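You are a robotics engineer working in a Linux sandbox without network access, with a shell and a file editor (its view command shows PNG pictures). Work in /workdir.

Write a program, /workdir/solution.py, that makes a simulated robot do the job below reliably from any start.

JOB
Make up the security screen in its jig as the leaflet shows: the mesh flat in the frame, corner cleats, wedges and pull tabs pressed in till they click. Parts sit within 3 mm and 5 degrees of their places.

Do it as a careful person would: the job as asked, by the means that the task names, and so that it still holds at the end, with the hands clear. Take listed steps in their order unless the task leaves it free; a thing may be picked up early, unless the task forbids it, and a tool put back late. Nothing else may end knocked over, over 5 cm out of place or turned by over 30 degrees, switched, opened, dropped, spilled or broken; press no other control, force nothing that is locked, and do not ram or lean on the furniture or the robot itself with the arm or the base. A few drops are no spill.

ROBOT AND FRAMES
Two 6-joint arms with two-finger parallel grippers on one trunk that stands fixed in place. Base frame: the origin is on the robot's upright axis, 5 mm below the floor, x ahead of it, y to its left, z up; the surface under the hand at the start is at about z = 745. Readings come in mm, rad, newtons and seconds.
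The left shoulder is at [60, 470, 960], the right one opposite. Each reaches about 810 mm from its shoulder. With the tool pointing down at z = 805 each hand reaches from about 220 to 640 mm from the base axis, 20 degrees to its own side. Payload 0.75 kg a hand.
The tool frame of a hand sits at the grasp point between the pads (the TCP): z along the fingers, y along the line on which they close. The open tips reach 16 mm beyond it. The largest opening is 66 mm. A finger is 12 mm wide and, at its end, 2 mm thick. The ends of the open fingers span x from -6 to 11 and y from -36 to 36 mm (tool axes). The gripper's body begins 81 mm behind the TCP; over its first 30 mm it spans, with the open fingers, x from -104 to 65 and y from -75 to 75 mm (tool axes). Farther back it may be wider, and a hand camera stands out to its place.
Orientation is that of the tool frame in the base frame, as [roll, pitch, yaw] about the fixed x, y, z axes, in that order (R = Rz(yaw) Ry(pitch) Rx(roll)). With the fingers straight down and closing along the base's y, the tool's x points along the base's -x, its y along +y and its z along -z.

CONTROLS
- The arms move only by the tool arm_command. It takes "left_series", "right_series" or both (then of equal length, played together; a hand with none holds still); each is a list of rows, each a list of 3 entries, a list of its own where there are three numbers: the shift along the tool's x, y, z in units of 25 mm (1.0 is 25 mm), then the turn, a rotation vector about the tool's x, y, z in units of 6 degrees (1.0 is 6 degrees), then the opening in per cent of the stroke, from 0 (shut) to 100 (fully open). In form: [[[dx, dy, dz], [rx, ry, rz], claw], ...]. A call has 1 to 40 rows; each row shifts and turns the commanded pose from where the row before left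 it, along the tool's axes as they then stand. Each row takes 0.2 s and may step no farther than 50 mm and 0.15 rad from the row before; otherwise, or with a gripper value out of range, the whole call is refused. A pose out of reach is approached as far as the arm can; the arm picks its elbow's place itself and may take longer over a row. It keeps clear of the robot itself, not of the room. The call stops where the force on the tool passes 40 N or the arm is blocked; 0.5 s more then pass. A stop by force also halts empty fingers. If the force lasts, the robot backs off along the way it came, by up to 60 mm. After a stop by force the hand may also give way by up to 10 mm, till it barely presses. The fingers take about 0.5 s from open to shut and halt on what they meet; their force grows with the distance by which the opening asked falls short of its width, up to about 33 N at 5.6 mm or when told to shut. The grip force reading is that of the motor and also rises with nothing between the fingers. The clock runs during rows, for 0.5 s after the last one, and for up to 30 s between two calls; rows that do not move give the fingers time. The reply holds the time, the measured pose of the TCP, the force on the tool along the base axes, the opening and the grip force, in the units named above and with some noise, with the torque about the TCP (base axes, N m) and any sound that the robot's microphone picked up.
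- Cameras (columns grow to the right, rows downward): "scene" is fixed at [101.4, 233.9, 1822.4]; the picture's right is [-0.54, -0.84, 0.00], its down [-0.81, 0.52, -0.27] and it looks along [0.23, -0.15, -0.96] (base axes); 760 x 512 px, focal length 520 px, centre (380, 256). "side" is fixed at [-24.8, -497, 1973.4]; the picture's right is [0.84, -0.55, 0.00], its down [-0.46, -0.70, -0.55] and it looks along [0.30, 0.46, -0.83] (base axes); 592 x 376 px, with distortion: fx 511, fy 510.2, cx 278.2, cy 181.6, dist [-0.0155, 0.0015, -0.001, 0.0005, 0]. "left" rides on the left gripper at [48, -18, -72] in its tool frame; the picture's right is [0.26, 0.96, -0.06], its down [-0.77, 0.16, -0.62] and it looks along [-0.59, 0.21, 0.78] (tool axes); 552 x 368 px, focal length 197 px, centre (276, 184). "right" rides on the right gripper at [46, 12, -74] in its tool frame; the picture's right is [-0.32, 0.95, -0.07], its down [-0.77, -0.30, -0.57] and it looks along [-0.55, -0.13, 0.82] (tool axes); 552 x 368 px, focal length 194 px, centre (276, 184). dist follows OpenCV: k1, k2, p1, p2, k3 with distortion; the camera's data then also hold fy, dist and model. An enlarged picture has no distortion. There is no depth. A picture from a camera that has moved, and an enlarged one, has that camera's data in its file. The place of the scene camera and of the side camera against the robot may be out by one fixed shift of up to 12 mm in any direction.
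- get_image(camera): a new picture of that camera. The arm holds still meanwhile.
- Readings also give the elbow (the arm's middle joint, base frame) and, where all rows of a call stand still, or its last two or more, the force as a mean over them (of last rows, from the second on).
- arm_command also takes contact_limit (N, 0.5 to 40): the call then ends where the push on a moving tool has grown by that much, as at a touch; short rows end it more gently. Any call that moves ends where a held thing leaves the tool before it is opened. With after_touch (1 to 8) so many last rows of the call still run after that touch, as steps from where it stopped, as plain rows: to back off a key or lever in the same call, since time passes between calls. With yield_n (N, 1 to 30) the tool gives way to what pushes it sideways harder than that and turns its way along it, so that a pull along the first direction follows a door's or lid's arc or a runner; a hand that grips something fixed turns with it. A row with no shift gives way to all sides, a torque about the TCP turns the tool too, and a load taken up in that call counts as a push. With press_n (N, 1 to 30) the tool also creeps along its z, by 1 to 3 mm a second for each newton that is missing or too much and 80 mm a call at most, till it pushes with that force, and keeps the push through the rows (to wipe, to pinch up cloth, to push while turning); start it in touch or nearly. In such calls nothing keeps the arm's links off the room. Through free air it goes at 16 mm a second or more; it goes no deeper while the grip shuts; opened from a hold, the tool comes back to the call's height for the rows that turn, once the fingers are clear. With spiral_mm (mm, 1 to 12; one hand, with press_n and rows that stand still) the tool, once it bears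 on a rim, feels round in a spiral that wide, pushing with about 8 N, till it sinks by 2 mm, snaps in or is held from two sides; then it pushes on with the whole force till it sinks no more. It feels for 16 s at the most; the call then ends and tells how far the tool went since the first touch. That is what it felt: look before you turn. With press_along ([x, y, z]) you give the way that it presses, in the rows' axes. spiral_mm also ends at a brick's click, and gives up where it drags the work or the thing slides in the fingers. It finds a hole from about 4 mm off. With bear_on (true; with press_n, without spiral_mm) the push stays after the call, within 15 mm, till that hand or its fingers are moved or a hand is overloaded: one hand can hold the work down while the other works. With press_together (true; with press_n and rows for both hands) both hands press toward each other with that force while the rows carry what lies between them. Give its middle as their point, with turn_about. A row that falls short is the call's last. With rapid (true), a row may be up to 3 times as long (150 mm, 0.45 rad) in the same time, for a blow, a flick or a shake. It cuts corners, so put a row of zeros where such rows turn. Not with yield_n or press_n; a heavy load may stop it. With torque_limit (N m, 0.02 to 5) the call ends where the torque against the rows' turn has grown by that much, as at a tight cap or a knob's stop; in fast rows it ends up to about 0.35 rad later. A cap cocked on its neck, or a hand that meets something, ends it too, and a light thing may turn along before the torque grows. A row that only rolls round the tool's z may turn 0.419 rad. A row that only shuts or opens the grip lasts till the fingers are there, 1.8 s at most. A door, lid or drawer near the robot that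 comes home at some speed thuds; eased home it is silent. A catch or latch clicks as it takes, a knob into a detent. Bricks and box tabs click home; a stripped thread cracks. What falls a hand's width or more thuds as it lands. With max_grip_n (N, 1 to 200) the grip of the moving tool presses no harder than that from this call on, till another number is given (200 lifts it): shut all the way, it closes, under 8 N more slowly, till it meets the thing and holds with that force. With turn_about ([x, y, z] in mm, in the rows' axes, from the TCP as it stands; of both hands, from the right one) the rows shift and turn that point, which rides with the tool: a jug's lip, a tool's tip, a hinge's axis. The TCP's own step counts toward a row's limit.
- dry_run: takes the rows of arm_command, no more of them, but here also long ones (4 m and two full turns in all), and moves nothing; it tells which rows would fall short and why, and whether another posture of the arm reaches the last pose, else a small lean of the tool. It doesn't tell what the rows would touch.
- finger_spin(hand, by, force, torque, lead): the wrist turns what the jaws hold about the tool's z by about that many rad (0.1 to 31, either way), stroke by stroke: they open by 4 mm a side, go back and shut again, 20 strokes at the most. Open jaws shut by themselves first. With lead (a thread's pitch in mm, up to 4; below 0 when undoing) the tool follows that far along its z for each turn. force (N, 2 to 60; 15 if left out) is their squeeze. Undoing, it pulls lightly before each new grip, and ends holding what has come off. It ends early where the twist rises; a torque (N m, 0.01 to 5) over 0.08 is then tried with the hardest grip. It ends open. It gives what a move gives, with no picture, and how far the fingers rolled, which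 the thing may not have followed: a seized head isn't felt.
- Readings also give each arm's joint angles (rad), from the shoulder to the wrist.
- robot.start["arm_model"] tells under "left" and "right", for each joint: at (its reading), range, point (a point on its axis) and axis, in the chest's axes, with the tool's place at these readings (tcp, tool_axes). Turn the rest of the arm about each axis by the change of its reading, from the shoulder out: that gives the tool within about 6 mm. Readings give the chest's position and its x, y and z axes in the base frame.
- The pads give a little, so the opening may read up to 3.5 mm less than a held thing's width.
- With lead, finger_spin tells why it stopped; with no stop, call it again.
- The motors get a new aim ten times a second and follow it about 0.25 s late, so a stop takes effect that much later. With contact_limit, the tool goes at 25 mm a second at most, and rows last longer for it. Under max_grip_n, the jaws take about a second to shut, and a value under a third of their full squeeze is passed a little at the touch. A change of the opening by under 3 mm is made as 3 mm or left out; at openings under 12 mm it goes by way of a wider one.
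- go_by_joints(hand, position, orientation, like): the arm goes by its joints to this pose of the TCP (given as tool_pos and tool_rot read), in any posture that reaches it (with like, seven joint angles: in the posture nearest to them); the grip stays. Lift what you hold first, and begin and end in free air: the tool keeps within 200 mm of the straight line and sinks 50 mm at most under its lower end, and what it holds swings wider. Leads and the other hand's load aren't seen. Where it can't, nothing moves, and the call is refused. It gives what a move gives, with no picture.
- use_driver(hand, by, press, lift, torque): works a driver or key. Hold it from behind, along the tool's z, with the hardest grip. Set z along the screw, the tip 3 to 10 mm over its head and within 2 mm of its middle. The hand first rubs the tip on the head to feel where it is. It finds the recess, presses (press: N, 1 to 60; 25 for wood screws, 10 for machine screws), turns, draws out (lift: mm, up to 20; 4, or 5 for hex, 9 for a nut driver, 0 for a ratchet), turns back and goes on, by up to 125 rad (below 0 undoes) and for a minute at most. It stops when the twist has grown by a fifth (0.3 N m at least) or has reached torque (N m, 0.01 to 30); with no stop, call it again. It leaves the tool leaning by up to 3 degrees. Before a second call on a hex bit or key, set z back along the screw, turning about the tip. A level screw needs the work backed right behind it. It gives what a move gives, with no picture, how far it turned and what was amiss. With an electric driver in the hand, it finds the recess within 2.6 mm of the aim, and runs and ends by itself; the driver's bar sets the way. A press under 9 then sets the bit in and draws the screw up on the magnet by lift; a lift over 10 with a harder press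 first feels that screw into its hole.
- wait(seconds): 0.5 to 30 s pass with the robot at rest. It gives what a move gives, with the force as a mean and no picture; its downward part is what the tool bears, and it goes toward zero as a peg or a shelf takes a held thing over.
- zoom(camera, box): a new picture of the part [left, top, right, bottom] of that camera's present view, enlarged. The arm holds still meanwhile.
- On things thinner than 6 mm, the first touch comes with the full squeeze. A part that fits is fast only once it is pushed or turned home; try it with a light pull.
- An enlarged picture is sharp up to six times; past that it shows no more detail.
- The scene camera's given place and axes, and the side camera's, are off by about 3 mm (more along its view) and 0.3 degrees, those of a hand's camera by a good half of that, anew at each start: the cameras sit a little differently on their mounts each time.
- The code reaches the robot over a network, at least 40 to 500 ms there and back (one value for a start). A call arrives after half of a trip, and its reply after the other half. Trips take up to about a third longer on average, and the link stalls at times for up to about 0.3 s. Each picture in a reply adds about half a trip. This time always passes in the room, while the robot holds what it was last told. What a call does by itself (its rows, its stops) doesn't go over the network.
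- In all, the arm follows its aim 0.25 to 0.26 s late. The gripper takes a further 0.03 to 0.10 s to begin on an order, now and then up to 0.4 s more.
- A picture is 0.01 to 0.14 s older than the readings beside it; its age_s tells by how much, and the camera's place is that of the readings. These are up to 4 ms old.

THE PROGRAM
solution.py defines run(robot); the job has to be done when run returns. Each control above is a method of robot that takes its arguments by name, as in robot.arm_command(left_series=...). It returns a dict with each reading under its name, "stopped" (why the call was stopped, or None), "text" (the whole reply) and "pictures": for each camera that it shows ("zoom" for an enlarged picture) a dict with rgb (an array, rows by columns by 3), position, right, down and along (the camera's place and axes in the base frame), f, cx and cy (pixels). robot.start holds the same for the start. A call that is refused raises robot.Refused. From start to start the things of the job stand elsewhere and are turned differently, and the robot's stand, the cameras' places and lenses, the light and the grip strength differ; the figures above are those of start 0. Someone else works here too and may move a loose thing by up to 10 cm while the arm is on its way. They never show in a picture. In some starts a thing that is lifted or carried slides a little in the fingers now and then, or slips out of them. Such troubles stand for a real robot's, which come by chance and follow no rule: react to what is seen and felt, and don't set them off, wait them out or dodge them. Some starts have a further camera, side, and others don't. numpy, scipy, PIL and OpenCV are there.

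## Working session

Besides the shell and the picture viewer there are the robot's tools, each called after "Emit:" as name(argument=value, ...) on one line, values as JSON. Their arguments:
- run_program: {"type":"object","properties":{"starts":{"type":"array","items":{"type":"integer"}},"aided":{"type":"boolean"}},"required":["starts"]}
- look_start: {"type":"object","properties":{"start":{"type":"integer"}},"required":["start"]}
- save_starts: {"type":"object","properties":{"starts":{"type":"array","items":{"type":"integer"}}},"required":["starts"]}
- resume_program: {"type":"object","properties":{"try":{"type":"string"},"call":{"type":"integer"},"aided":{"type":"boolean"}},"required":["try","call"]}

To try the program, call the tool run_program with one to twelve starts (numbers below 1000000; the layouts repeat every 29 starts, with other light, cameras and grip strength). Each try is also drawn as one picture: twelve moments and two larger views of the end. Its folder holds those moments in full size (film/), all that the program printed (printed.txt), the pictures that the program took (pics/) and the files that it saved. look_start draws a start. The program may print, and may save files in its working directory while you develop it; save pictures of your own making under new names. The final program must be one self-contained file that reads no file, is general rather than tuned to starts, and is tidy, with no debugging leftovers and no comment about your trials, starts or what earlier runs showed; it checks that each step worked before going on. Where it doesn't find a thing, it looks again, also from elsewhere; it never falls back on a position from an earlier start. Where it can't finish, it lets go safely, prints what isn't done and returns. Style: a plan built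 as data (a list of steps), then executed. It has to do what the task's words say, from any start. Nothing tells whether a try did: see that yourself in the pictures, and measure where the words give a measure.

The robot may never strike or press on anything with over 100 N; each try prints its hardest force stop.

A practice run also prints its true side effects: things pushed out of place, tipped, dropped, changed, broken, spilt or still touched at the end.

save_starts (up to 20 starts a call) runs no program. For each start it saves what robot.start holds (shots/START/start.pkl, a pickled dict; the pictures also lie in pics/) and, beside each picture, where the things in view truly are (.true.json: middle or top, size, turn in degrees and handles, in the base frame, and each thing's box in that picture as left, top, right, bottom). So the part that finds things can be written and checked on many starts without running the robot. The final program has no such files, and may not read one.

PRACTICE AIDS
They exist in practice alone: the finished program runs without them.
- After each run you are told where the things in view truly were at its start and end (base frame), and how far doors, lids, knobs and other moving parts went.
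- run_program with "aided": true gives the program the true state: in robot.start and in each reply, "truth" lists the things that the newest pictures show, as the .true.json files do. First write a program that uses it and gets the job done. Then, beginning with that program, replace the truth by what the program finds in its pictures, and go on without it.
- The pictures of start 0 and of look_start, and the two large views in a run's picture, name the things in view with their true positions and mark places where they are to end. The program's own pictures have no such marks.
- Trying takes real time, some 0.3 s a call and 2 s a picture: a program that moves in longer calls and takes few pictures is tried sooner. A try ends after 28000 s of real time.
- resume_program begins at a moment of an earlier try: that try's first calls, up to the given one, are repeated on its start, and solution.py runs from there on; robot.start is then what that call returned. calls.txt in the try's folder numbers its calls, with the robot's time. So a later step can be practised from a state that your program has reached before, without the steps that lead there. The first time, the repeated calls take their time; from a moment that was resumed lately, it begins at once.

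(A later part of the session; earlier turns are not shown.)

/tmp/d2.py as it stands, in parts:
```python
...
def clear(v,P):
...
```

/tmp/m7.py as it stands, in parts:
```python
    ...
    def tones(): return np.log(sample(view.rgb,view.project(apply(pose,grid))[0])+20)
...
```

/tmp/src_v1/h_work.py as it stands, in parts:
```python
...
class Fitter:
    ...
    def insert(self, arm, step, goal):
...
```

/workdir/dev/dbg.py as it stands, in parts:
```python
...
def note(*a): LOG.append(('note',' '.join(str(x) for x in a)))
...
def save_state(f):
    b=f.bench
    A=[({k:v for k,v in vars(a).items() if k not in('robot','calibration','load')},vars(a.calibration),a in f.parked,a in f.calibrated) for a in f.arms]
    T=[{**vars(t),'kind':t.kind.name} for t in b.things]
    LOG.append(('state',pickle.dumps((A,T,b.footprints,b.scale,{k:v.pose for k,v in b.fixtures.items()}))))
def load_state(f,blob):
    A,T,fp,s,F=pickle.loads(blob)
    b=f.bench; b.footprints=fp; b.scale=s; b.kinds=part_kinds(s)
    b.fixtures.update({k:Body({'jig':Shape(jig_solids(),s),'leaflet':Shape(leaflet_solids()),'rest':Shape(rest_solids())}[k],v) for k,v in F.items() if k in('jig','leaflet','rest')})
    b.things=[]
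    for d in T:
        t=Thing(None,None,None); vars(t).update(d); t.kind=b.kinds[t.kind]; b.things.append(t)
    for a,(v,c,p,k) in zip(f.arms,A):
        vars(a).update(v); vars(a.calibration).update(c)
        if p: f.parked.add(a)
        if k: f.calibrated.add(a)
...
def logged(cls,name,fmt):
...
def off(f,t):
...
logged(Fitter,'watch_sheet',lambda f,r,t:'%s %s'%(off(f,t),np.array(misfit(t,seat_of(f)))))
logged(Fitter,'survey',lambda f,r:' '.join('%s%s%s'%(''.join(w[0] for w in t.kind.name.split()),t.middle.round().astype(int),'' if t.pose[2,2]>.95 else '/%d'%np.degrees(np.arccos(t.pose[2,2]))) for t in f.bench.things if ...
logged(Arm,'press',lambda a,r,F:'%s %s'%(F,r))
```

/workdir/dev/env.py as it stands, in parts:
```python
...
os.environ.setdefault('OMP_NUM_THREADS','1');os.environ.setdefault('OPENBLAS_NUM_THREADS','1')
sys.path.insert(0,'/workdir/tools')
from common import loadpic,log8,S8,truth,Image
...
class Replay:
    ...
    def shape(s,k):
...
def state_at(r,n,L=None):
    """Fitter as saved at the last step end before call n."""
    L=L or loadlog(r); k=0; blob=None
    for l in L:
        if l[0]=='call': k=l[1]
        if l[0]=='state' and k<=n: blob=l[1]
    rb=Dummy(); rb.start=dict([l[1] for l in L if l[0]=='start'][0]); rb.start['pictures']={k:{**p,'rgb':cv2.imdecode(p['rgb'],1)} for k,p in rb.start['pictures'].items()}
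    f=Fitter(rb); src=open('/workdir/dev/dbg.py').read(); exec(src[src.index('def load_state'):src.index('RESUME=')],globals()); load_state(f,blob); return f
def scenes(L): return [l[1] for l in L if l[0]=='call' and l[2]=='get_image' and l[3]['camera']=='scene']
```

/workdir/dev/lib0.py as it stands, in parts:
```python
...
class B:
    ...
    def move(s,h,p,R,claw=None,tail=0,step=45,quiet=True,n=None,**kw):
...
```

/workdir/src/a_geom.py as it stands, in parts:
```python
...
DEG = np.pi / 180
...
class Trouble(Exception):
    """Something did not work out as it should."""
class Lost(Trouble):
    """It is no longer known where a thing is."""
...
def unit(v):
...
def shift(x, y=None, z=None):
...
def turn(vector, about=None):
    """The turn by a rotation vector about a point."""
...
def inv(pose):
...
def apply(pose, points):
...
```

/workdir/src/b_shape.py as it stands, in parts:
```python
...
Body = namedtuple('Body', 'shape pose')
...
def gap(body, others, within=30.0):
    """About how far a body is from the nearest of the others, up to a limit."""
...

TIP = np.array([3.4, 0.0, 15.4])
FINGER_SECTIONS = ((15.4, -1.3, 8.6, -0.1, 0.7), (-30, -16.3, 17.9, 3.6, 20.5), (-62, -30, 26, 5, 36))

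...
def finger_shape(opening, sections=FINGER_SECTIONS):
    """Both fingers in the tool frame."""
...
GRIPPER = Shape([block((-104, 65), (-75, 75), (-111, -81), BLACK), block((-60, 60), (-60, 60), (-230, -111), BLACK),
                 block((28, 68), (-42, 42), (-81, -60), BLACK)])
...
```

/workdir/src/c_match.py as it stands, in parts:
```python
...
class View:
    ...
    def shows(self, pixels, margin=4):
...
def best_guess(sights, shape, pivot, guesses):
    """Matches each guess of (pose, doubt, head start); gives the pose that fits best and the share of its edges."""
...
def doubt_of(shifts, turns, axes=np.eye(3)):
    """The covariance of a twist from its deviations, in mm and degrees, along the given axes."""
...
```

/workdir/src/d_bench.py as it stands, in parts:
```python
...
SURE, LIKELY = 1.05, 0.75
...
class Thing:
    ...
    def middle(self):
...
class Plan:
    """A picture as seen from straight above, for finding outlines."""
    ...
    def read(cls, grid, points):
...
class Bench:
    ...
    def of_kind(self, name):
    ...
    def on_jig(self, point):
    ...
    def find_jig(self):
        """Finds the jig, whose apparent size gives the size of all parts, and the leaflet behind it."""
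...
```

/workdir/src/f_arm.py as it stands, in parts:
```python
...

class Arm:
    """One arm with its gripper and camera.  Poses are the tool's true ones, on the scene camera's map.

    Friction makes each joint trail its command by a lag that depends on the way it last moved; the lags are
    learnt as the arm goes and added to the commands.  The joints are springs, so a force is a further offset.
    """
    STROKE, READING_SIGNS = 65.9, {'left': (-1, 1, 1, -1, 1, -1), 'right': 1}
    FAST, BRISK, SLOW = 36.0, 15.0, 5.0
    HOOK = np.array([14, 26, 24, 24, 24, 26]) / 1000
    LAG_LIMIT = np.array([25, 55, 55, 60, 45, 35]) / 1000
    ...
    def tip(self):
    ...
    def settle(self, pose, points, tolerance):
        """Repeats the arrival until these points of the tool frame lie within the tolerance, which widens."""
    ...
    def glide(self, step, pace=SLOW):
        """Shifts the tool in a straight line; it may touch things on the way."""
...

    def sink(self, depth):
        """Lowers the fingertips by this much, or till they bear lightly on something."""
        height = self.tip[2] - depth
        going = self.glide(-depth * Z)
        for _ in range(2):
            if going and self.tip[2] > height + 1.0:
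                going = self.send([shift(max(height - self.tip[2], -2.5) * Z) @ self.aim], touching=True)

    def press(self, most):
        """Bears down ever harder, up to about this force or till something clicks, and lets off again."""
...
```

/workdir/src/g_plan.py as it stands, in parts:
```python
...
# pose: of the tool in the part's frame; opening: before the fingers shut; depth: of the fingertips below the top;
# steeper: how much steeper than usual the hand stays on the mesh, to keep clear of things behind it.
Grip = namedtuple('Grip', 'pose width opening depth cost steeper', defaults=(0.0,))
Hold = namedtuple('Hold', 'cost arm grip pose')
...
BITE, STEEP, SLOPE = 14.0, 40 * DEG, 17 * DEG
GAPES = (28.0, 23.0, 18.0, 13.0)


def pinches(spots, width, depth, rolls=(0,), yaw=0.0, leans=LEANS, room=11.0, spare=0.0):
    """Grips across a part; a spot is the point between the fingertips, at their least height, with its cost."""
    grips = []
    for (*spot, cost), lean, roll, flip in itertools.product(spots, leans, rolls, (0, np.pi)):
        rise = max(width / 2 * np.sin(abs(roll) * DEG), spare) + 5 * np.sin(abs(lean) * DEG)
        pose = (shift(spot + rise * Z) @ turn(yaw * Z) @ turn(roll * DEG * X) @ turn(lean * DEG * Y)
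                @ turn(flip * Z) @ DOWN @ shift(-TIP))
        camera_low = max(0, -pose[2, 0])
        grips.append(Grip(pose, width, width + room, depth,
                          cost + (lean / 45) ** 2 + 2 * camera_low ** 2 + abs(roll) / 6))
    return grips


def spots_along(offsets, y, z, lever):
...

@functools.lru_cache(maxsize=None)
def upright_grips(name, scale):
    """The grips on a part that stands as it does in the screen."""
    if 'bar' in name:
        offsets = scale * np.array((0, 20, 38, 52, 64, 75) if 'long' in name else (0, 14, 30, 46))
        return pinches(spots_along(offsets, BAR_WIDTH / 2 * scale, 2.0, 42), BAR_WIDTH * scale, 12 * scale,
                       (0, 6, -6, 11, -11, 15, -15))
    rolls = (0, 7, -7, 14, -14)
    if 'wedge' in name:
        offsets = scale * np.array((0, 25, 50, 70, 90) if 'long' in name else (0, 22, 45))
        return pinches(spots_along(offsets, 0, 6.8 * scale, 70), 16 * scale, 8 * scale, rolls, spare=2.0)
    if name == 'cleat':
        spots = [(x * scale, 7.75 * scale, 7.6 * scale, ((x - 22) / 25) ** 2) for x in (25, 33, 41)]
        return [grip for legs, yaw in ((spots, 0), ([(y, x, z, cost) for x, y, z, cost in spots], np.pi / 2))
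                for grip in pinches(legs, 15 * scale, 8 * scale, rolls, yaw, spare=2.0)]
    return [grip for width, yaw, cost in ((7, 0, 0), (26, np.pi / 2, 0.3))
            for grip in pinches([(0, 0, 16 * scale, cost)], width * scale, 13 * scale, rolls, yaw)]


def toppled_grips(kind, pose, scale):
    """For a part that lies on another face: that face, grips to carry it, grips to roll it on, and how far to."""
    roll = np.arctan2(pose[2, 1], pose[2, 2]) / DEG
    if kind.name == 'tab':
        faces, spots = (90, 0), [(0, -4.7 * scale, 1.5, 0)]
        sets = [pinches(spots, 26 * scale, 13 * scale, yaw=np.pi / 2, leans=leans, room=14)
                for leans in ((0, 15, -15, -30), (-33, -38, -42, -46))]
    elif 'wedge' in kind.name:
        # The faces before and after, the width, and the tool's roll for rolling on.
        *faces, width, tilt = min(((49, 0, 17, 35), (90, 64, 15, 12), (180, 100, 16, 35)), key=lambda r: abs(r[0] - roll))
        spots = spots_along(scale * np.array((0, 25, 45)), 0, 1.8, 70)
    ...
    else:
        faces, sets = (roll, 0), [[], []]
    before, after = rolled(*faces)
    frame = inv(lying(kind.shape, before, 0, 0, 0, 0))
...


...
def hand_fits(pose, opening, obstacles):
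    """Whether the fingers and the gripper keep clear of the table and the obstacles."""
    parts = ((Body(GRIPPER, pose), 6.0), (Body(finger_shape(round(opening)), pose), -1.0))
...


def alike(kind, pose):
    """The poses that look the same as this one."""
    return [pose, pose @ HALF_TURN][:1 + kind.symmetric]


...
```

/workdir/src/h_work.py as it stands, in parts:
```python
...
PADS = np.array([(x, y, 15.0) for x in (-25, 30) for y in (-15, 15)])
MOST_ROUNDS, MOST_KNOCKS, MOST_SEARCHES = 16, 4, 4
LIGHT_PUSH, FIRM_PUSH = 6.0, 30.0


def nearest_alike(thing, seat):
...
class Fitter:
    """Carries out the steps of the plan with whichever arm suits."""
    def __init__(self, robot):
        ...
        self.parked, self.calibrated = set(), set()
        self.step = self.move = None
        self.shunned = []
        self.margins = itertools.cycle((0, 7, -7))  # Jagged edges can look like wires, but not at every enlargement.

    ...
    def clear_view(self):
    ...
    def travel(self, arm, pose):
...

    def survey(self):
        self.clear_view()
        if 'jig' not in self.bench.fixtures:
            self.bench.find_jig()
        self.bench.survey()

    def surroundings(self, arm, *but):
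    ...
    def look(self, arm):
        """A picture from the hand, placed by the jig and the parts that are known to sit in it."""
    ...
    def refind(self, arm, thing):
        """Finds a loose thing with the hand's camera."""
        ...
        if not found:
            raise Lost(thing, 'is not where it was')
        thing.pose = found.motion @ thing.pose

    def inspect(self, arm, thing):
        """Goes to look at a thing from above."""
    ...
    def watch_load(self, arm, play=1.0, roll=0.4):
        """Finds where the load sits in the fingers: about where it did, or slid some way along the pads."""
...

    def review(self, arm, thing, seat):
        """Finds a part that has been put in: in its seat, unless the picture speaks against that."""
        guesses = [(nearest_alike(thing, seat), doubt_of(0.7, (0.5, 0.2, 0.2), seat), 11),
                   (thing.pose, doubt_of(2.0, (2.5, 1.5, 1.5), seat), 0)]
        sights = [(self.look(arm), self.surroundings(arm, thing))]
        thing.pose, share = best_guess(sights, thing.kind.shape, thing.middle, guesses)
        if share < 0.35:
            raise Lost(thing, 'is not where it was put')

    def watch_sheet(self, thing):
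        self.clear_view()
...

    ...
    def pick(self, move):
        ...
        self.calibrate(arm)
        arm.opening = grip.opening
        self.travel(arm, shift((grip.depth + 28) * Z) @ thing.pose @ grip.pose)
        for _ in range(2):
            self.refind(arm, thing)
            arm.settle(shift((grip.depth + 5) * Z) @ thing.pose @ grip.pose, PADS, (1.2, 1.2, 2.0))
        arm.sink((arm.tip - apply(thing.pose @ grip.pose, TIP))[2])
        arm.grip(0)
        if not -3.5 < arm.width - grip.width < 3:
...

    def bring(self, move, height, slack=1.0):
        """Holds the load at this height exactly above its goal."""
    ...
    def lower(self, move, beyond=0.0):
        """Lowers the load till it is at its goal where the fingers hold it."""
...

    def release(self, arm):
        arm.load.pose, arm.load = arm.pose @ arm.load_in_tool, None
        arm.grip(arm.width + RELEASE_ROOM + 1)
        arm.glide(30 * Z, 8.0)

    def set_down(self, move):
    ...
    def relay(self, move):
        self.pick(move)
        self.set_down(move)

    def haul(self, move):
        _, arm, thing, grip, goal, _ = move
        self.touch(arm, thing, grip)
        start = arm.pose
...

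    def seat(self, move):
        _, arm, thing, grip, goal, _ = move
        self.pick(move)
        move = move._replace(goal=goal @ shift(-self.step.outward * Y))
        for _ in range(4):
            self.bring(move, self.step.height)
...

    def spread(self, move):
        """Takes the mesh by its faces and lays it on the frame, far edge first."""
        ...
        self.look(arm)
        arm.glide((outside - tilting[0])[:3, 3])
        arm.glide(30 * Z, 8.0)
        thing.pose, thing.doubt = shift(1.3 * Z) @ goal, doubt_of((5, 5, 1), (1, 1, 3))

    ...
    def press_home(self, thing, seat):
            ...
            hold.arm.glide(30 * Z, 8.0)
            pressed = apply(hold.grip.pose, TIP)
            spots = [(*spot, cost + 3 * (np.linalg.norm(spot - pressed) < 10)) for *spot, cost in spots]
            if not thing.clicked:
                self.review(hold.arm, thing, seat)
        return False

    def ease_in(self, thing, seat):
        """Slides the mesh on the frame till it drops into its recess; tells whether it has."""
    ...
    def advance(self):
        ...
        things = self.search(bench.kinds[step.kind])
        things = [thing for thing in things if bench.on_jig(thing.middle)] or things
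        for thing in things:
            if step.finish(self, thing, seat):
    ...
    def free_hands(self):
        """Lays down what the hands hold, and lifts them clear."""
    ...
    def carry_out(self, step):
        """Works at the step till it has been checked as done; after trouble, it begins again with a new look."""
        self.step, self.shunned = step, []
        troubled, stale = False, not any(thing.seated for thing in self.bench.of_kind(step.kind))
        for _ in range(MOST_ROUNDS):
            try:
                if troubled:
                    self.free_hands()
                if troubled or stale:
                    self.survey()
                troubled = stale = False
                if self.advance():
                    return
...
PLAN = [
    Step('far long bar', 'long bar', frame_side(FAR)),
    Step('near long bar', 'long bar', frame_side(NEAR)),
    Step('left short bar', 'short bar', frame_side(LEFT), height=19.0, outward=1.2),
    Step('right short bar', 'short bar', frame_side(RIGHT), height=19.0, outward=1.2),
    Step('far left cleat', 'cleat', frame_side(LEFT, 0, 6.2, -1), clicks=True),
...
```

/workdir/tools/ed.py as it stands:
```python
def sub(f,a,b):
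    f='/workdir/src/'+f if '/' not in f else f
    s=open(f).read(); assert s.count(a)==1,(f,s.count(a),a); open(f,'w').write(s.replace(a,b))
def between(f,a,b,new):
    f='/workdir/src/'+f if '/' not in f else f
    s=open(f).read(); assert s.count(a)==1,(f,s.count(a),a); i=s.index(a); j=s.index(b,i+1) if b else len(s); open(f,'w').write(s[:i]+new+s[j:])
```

```bash
cd /workdir; cat > /tmp/e1.py <<'E'
import sys; sys.path.insert(0,'/workdir/tools')
from ed import *
# ---- arm
sub('f_arm.py','''class Arm:
''','''def along_pads(pose):
    """The steepest way up that keeps the pads of a tool in this pose in their planes."""
    return unit(Z - pose[2, 1] * pose[:3, 1])


class Arm:
''')
sub('f_arm.py','''    def sink(self, depth):
        """Lowers the fingertips by this much, or till they bear lightly on something."""
        height = self.tip[2] - depth
        going = self.glide(-depth * Z)
''','''    def rise(self):
        self.glide(32 * along_pads(self.pose), 8.0)

    def sink(self, depth, up=Z):
        """Lowers the fingertips by this much, or till they bear lightly on something."""
        height = self.tip[2] - depth
        going = self.glide(-depth * up / up[2])
''')
s=open('/workdir/src/h_work.py').read()
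s=s.replace('''        arm.glide((outside - tilting[0])[:3, 3])
        arm.glide(30 * Z, 8.0)''','''        arm.glide((outside - tilting[0])[:3, 3])
        arm.glide(30 * Z, 9.0)''').replace('arm.glide(30 * Z, 8.0)','arm.rise()')
open('/workdir/src/h_work.py','w').write(s)
sub('h_work.py','''        arm.opening = grip.opening
        self.travel(arm, shift((grip.depth + 28) * Z) @ thing.pose @ grip.pose)
        for _ in range(2):
            self.refind(arm, thing)
            arm.settle(shift((grip.depth + 5) * Z) @ thing.pose @ grip.pose, PADS, (1.2, 1.2, 2.0))
        arm.sink((arm.tip - apply(thing.pose @ grip.pose, TIP))[2])
''','''        arm.opening, up = grip.opening, along_pads(thing.pose @ grip.pose)
        self.travel(arm, shift((grip.depth + 28) * up) @ thing.pose @ grip.pose)
        for _ in range(2):
            self.refind(arm, thing)
            arm.settle(shift((grip.depth + 5) * up) @ thing.pose @ grip.pose, PADS, (1.2, 1.2, 2.0))
        arm.sink((arm.tip - apply(thing.pose @ grip.pose, TIP))[2] + grip.dig, up)
''')
sub('h_work.py','''    def survey(self):
        self.clear_view()
        if 'jig' not in self.bench.fixtures:
            self.bench.find_jig()
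        self.bench.survey()
''','''    def survey(self, anew):
        self.clear_view()
        if 'jig' not in self.bench.fixtures:
            self.bench.find_jig()
        self.bench.survey(self.step.kind, anew)
''')
sub('h_work.py','''        self.step, self.shunned = step, []
        troubled, stale = False, not any(thing.seated for thing in self.bench.of_kind(step.kind))
        for _ in range(MOST_ROUNDS):
            try:
                if troubled:
                    self.free_hands()
                if troubled or stale:
                    self.survey()
                troubled = stale = False
''','''        self.step, self.move, self.shunned, self.nudges = step, None, [], itertools.cycle(NUDGES)
        troubled = False
        for rounds in range(MOST_ROUNDS):
            try:
                if troubled:
                    self.free_hands()
                if troubled or not rounds:
                    self.survey(anew=not rounds)
                troubled = False
''')
sub('h_work.py','''        self.step = self.move = None
''','''        self.step = self.move = self.nudges = None
''')
sub('h_work.py','''LIGHT_PUSH, FIRM_PUSH = 6.0, 30.0
''','''LIGHT_PUSH, FIRM_PUSH = 6.0, 30.0
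NUDGES = [shift(min(k, 2) * 0.65 * turn(k * 137.5 * DEG * Z)[:3, 0]) for k in (0, 0, *range(2, 10))]
''')
sub('h_work.py','''        things = [thing for thing in things if bench.on_jig(thing.middle)] or things
''','''        things = [thing for thing in things if thing.merit >= SURE] or things
        things = [thing for thing in things if bench.on_jig(thing.middle)] or things
''')
sub('h_work.py','''        thing.pose = found.motion @ thing.pose

    def inspect''','''        thing.pose, thing.merit = found.motion @ thing.pose, max(thing.merit, 2 * found.share)

    def inspect''')
between('h_work.py','''        move = move._replace(goal=goal @ shift(-self.step.outward * Y))
''','''    def spread(self, move):''','''        for nudge in itertools.islice(self.nudges, 5):
            aimed = move._replace(goal=goal @ shift(-self.step.outward * Y) @ nudge)
            self.bring(aimed, self.step.height)
            if self.insert(aimed):
                break
            arm.glide(15 * Z)
        else:
            raise Trouble(f'the {thing.kind.name} does not go in')
        self.release(arm)
        thing.doubt = doubt_of(1.5, (2, 1.5, 1.5), thing.pose)
        if not (thing.clicked or self.review(arm, thing, goal) or self.step.clicks):
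            raise Lost(thing, 'is not where it was put')

''')
sub('h_work.py','''    def seat(self, move):
        _, arm, thing, grip, goal, _ = move''','''    def seat(self, move):
        _, arm, thing, _, goal, _ = move''')
sub('h_work.py','''    def release(self, arm):''','''    def insert(self, move):
        """Lowers the load into its seat, and presses it once it has entered; tells whether it is in."""
        _, arm, thing, grip, goal, _ = move
        clicks = arm.clicks
        self.lower(move)
        for force in (LIGHT_PUSH, FIRM_PUSH):
            arm.press(force)
            thing.clicked = self.step.clicks and arm.clicks > clicks
            if thing.clicked:
                return True
            self.watch_load(arm, 2.0, 2.0)
            height = min((thing.middle - apply(goal, thing.kind.shape.middle))[2],
                         (arm.tip - apply(goal @ grip.pose, TIP))[2] + 4.5)
            if height > 6.6 or not self.step.clicks:
                break
        return height < 4.5

    def release(self, arm):''')
between('h_work.py','''    def review(self, arm, thing, seat):''','''    def watch_sheet''','''    def review(self, arm, thing, seat):
        """Takes a part to be in its seat, unless the picture speaks against that; tells whether the part shows."""
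        guesses = [(nearest_alike(thing, seat), doubt_of(0.7, (0.5, 0.2, 0.2), seat), 11),
                   (thing.pose, doubt_of(2.0, (2.5, 1.5, 1.5), seat), 0)]
        sights = [(self.look(arm), self.surroundings(arm, thing))]
        pose, share = best_guess(sights, thing.kind.shape, thing.middle, guesses)
        thing.pose = pose if share > 0.35 else guesses[0][0]
        return share > 0.35

''')
sub('h_work.py','''            hold.arm.rise()
            pressed = apply(hold.grip.pose, TIP)
            spots = [(*spot, cost + 3 * (np.linalg.norm(spot - pressed) < 10)) for *spot, cost in spots]
            if not thing.clicked:
                self.review(hold.arm, thing, seat)
''','''            pressed = apply(hold.grip.pose, TIP)
            felt = (hold.arm.tip - apply(seat, pressed))[2] > -4
            hold.arm.rise()
            spots = [(*spot, cost + 3 * (np.linalg.norm(spot - pressed) < 10)) for *spot, cost in spots]
            if not (thing.clicked or self.review(hold.arm, thing, seat) or felt):
                raise Lost(thing, 'is not where it was put')
''')
# ---- plan
sub('g_plan.py','''# steeper: how much steeper than usual the hand stays on the mesh, to keep clear of things behind it.
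Grip = namedtuple('Grip', 'pose width opening depth cost steeper', defaults=(0.0,))''','''# steeper: how much steeper than usual the hand stays on the mesh, to keep clear of things behind it;
# dig: how much lower the hand is sent, so that a fingertip bears on what the part lies on.
Grip = namedtuple('Grip', 'pose width opening depth cost steeper dig', defaults=(0.0, 0.0))''')
sub('g_plan.py','''@functools.lru_cache(maxsize=None)
def upright_grips''','''def near_an_end(grips, half):
    """Makes those grips on a wedge dearer in which the hand's camera does not see an end from close by."""
    ends = [max(apply(inv(grip.pose), [(half, 0, 15), (-half, 0, 15)]).tolist()) - HAND_CAMERA for grip in grips]
    return [grip._replace(cost=grip.cost + 1.5 * (np.arctan2(x, z) > 2 * DEG)) for grip, (x, _, z) in zip(grips, ends)]


@functools.lru_cache(maxsize=None)
def upright_grips''')
sub('g_plan.py','''        offsets = scale * np.array((0, 25, 50, 70, 90) if 'long' in name else (0, 22, 45))
        return pinches(spots_along(offsets, 0, 6.8 * scale, 70), 16 * scale, 8 * scale, rolls, spare=2.0)
''','''        *offsets, half = scale * np.array(WEDGE_SPOTS[name])
        return near_an_end(pinches(spots_along(offsets, 0, 6.8 * scale, 70), 16 * scale, 8 * scale, rolls, spare=2.0), half)
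''')
sub('g_plan.py','''GAPES = (28.0, 23.0, 18.0, 13.0)
''','''GAPES = (28.0, 23.0, 18.0, 13.0)
WEDGE_SPOTS = {'long wedge': (0, 25, 55, 70, 90, 103.5), 'short wedge': (0, 12, 25, 45, 57)}  # The last is the end.
''')
sub('b_shape.py','''TIP = np.array([3.4, 0.0, 15.4])
''','''TIP, HAND_CAMERA = np.array([3.4, 0.0, 15.4]), np.array([47.0, 0.0, -73.0])
''')
between('g_plan.py','''        # The faces before and after, the width, and the tool's roll for rolling on.
''','''    else:
        faces, sets = (roll, 0), [[], []]''','''        *faces, width, tilt, aside, dig = min(WEDGE_ROLLS, key=lambda row: abs(row[0] - roll))
        *offsets, half = scale * np.array(WEDGE_SPOTS[kind.name])
        rolling = pinches(spots_along(offsets, aside * scale, 2.0, 70), width * scale, 15 * scale, (tilt,), room=9)
        sets = [pinches(spots_along(offsets, 0, 2.0, 70), width * scale, 15 * scale, (0, 8, -8)),
                near_an_end([grip._replace(dig=dig) for grip in rolling], half)]
''')
sub('g_plan.py','''# The last is the end.
''','''# The last is the end.
# Righting a wedge: its roll as it lies and as it is let go, its width, the tool's roll, the tips' offset, and the dig.
WEDGE_ROLLS = ((49, 0, 16, 35, 0.0, 2.5), (90, 56, 15, 0, 0.0, 0.0), (180, 108, 17, 24, 0.0, 2.5))
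''')
E
python3 /tmp/e1.py; python3 tools/build.py; cat dev/env.py | head -60; cat dev/t_plan.py
```

```text
2101 lines
import sys,glob,pickle,time,os
os.environ.setdefault('OMP_NUM_THREADS','1');os.environ.setdefault('OPENBLAS_NUM_THREADS','1')
sys.path.insert(0,'/workdir/tools')
from common import loadpic,log8,S8,truth,Image
for f in sorted(glob.glob('/workdir/src/*.py')): exec(compile(open(f).read(),f,'exec'))
np.set_printoptions(linewidth=200,suppress=True,precision=2)
def overlay(view,bodies,others=(),g=0.7,im=None,col=(0,255,255)):
    if im is None: im=np.ascontiguousarray((255*(view.rgb/255.)**g).astype('uint8'))
    e=visible_edges(view,bodies,list(others))
    if len(e.points)==0: return im
    pl,ev=edge_peaks(view,e,3,2); ok=((abs(pl)<1.2*e.blur[:,None])&(ev>.3)).any(1)
    for u,o in zip(view.project(e.points)[0],ok): cv2.circle(im,(int(u[0]*16),int(u[1]*16)),12,col if o else (255,0,0),-1,cv2.LINE_AA,4)
    return im
def sheet(ims,cols=3,w=480,out='/tmp/a.png'):
    h=int(w*ims[0].shape[0]/ims[0].shape[1]); ims=[cv2.resize(i,(w,h),interpolation=cv2.INTER_AREA) for i in ims]
    while len(ims)%cols: ims.append(ims[0]*0)
    Image.fromarray(np.vstack([np.hstack(ims[k:k+cols]) for k in range(0,len(ims),cols)])).save(out)
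def label(im,t): cv2.putText(im,t,(4,16),0,.55,(0,0,0),3);cv2.putText(im,t,(4,16),0,.55,(255,255,0),1); return im
def readpose(s,h):
    T=shift(np.array(s[h+'_tool_pos'],float));T[:3,:3]=Rotation.from_euler('xyz',s[h+'_tool_rot']).as_matrix();return T
class FakeScene:
    def __init__(s,i):
        L=log8(i); s.L=L
        s.full=[l for l in L if l[0]=='pic' and l[2]=='full'][0]; s.truth=pickle.load(open('/workdir/dev/truth%d.pkl'%i,'rb')); s.full=s.full[4]
        T=[l[1]['rgb'].astype('f4') for l in L if l[0]=='tile']; F=cv2.resize(s.full['rgb'].astype('f4'),(2280,1536))
        for k in range(9):
            r=F[k//3*512:][:512,k%3*760:][:,:760]; T[k]=T[k]*np.median((r+1)/(T[k]+1))
        s.big=np.vstack([np.hstack(T[k:k+3]) for k in(0,3,6)]); s.n=0
    def get_image(s,camera): return {'pictures':{'scene':s.full}}
    def zoom(s,camera,box):
        s.n+=1; l,t,r,b=box; k=760/(r-l); p=dict(s.full); p.update(f=p['f']*k,cx=(p['cx']-l)*k,cy=(p['cy']-t)*k)
        M=np.array([[3/k,0,3*l+1.5/k-.5],[0,3/k,3*t+1.5/k-.5]])
        p['rgb']=np.clip(cv2.warpAffine(s.big,M,(760,512),flags=cv2.WARP_INVERSE_MAP|cv2.INTER_CUBIC),0,255).astype('u1')
        return {'pictures':{'zoom':p}}
def loadbench(i):
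    s,F,T=pickle.load(open('/workdir/dev/bench/bench%d.pkl'%i,'rb')); b=Bench(None); b.scale=s; b.kinds=part_kinds(s)
    b.fixtures.update({k:Body({'jig':Shape(jig_solids(),s),'leaflet':Shape(leaflet_solids()),'rest':Shape(rest_solids())}[k],v) for k,v in F.items() if k in('jig','leaflet','rest')})
    b.things=[Thing(b.kinds[n],p,doubt_of(1,1)) for n,p in T if abs(p[1,3])<590 or p[1,3]>0]; b.footprints=np.vstack([apply(p,s.corners) for s,p in [b.fixtures['jig']]+[t.body for t in b.things]]); return b
def topmap(b,extra=(),k=0.36):
    im=np.full((int(760*k),int(1400*k),3),235,'u1'); P=lambda p:np.c_[(700-p[:,1])*k,(900-p[:,0])*k].round().astype('i4')
    for s in SHOULDERS.values():
        for r in (590,700): cv2.circle(im,tuple(int(v) for v in P(s[None])[0]),int(r*k),(150,150,255),1,cv2.LINE_AA)
    for shape,pose in sorted([*b.bodies(),*extra],key=lambda o:o.pose[2,3]):
        cv2.fillConvexPoly(im,cv2.convexHull(P(apply(pose,shape.corners))),[int(c*.85) for c in shape.colours[0]],cv2.LINE_AA)
    return im
def loadlog(r): return pickle.load(open('/workdir/runs/%s/log.pkl'%r,'rb'))
def logpic(L,n):
    c=[l for l in L if l[0]=='call' and l[1]==n][0]; p=dict(list(c[4]['pictures'].values())[0]); p['rgb']=cv2.imdecode(p['rgb'],1); return p
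def picnums(L,a,b): return [l[1] for l in L if l[0]=='call' and a<=l[1]<=b and l[2] in('get_image','zoom') and isinstance(l[4],dict)]
def bright(p,g=.7): return np.ascontiguousarray((255*(p['rgb']/255.)**g).astype('u1'))
class Replay:
    def __init__(s,r):
        s.L=loadlog(r); s.S=[l[1] for l in s.L if l[0]=='shapes'][0]; s.cache={}; s.M=[]; n=0
        for l in s.L:
            if l[0]=='call': n=l[1]
            if l[0]=='match': s.M.append((n,l))
    def shape(s,k):
        if k not in s.cache: s.cache[k]=Shape([Solid(*x) for x in s.S[k][0]],s.S[k][1])
        return s.cache[k]
    def B(s,bs): return [Body(s.shape(k),p.astype(float)) for k,p in bs]
exec(open('/workdir/dev/env.py').read())
class R: pass
for i in map(int,sys.argv[1:]):
    b=loadbench(i); r=R(); r.start=pickle.load(open('/workdir/shots/%d/start.pkl'%i,'rb')); f=Fitter(r); f.bench=b; out=[]; t0=time.time()
    for st in PLAN:
        kind=st.kind; seat=b.jig@shift((b.scale-1)*st.place[:3,3])@st.place; T=[t for t in b.of_kind(kind) if not t.seated]; txt=''.join(w[0] for w in kind.split()).upper()+':'
        for hop in range(6):
            if not T: break
            mv=st.choose(b,f.arms,[t for t in T if b.on_jig(t.middle)] or T,seat,[])
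            if not mv: txt+='XXX'; T[0].pose=seat; T[0].seated=True; break
            txt+=mv.arm.side[0]+{'haul':'~','relay':'^' if b.on_jig(Thing(mv.thing.kind,mv.goal,0).middle) else '_'}.get(mv.manner,'')+('%.0f'%mv.cost if mv.cost>2.5 and mv.manner in('seat','spread') else ''); mv.thing.pose=mv.goal
            if mv.manner=='spread': txt+=str(apply(inv(seat)@mv.goal@mv.grip.pose,TIP)[:2].round())+str(np.degrees(np.arctan2(*(mv.goal@mv.grip.pose)[1::-1,2])).round())+'y%+d s%d'%(round((mv.goal@mv.grip.pose)[2,1]),round(mv.grip.steeper/DEG))
            if mv.manner in('seat','spread'): mv.thing.seated=True; break
            face=min(mv.thing.kind.faces,key=lambda face:np.linalg.norm((face-mv.goal)[2,:3]))
            mv.thing.pose=lying(mv.thing.kind.shape,face,*mv.thing.middle[:2],heading(mv.goal),corners_of(mv.thing.body)[:,2].min())
        out.append(txt)
    print(i,' '.join(out),'%.0fs'%(time.time()-t0),flush=True)
```

```bash
cd /workdir; cat > /tmp/e2.py <<'E'
import sys; sys.path.insert(0,'/workdir/tools')
from ed import *
between('g_plan.py','''# Righting a wedge:''','''

def pinches''','''# To right a wedge: its roll as it lies and as it is let go, its width, the tool's roll, the tips' y and z, and the dig.
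WEDGE_ROLLS = ((49, 0, 16, 35, -1.2, 3.0, 2.5), (90, 56, 15, 0, 0.0, 3.5, 0.0), (180, 111, 17, 20, -0.5, 1.8, 2.5))
''')
sub('g_plan.py','''        *faces, width, tilt, aside, dig = min(''','''        *faces, width, tilt, y, z, dig = min(''')
sub('g_plan.py','''spots_along(offsets, aside * scale, 2.0, 70)''','''spots_along(offsets, y, z, 70)''')
between('g_plan.py','''    """Whether the fingers and the gripper keep clear of the table and the obstacles."""''','''

def alike''','''    """Whether the gripper and the fingers keep clear of the obstacles."""
    return (gap(Body(GRIPPER, pose), obstacles, 8.0) > 6.0
            and gap(Body(finger_shape(round(opening)), pose), obstacles, 8.0) > -1.0)
''')
sub('h_work.py','''        self.pick(move)
        self.set_down(move)
''','''        self.pick(move)
        self.set_down(move)
        if np.abs(move.thing.pose - move.goal)[2, :3].max() > 0.05:  # It was let go on an edge, to tumble.
            self.bench.things.remove(move.thing)
            self.survey(anew=False)
''')
sub('/workdir/dev/dbg.py',"""lambda f,r:' '.join('%s%s%s'%(''.join(w[0] for w in t.kind.name.split()),t.middle.round().astype(int),""","""lambda f,r,*a:' '.join('%s%.1f%s%s'%(''.join(w[0] for w in t.kind.name.split()),t.merit,t.middle.round().astype(int),""")
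sub('/workdir/dev/dbg.py',"pickle.dumps((A,T,b.footprints,b.scale,","pickle.dumps((A,T,(b.footprints,np.packbits(b.beyond_table),b.earlier.tones.astype('f2')),b.scale,")
sub('/workdir/dev/dbg.py',"b=f.bench; b.footprints=fp;","""b=f.bench
    if isinstance(fp,tuple):
        fp,bt,tn=fp; b.beyond_table=np.unpackbits(bt).reshape(Plan.SIZE)>0; b.earlier=Plan.__new__(Plan); b.earlier.tones=tn.astype('f4')
    b.footprints=fp;""")
E
python3 /tmp/e2.py; cat >> dev/dbg.py <<'E'
def true_of(t):
    for l in LOG[::-1]:
        if l[0]=='call' and isinstance(l[4],dict) and l[4].get('pictures'):
            T=[(np.linalg.norm(np.array(x['centre'])-t.middle),k,x) for k,x in enumerate(l[4].get('truth',[])) if t.kind.name.split()[-1] in x['name'] and 'board' not in x['name'] and 'rest' not in x['name']]
            if not T: return ''
            x=min(T)[2]; return 'TRUE d%s tilt %d vs %.0f'%((np.array(x['centre'])-t.middle).round().astype(int),x['tilt'],np.degrees(np.arccos(min(1,t.pose[2,2]))))
logged(Fitter,'watch_load',lambda f,r,a,*x:true_of(a.load))
logged(Fitter,'review',lambda f,r,a,t,s:'%s %s %s'%(r,off(f,t),true_of(t)))
E
cat > dev/drop.py <<'E'
DROPS=Counter({'long wedge':2,'short wedge':2}); RNG=np.random.default_rng()
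_pick=Fitter.pick; _send=Arm.send
def pick(f,move):
    t=move.thing; move.arm.fuse=None
    if DROPS[t.kind.name]>0 and not getattr(f,'dropped',None)==f.step.title and (t.pose[2,2]>.9 or t.kind.name=='tab'): move.arm.fuse=int(RNG.integers(3,32)); move.arm.f=f
    _pick(f,move)
def send(a,aims,touching=False):
    if a.load and getattr(a,'fuse',None):
        if len(aims)>=a.fuse:
            n,a.fuse=a.fuse,None; _send(a,aims[:n],touching); t,a.load=a.load,None; DROPS[t.kind.name]-=1; a.f.dropped=a.f.step.title
            a.opening=a.width+12; _send(a,(aims+aims[-1:]*3)[n:n+3],touching); note('   DROP',a.tip); a.grip(0); raise Lost(t,'slipped out of the fingers')
        a.fuse-=len(aims)
    return _send(a,aims,touching)
Fitter.pick=pick; Arm.send=send
E
cat > dev/x6.py <<'E'
PLAN[:]=[s for s in PLAN if 'bar' in s.kind or 'wedge' in s.kind]
_co2=Fitter.carry_out
def carry_out2(f,step):
    try: _co2(f,step)
    except Trouble as e:
        if 'bar' in step.kind: raise
        print('FAILED',step.title,e); f.free_hands(); f.bench.vain_searches.clear()
        if sum(a.knocks for a in f.arms)>=MOST_KNOCKS: raise
Fitter.carry_out=carry_out2; MOST_ROUNDS=9; MOST_SEARCHES=1
E
sed -i 's/^CAP=.*/CAP=1000/' dev/rec.py; python3 tools/build.py dev/dbg.py dev/drop.py dev/x6.py dev/rec.py; (python3 dev/t_plan.py 8 0 &  python3 dev/t_plan.py 12 5; wait)
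```

```text
2240 lines
12 LB:l LB:l SB:l SB:l^r C:l C:r C:l C:l M:r[ 80. -20.]77.0y+1 s0 LW:r3 LW:r7 SW:r SW:r_l T:l T:r_r 11s
5 LB:l_r LB:l_r SB:l SB:l^r C:r4 C:r C:r C:l M:r[74. -0.]84.0y+1 s0 LW:r LW:r SW:r SW:r T:l_r T:l^r 14s
8 LB:l3 LB:l SB:l SB:l^r C:l C:l_r C:l C:l M:r[ 81. -21.]78.0y+1 s0 LW:r_l LW:r SW:r SW:r_l6 T:l T:r^r 33s
0 LB:l LB:l SB:l SB:l C:l C:l C:l C:l M:r[76. -0.]95.0y+1 s0 LW:l3 LW:r SW:r SW:r_l T:r^l T:r_r 12s
```

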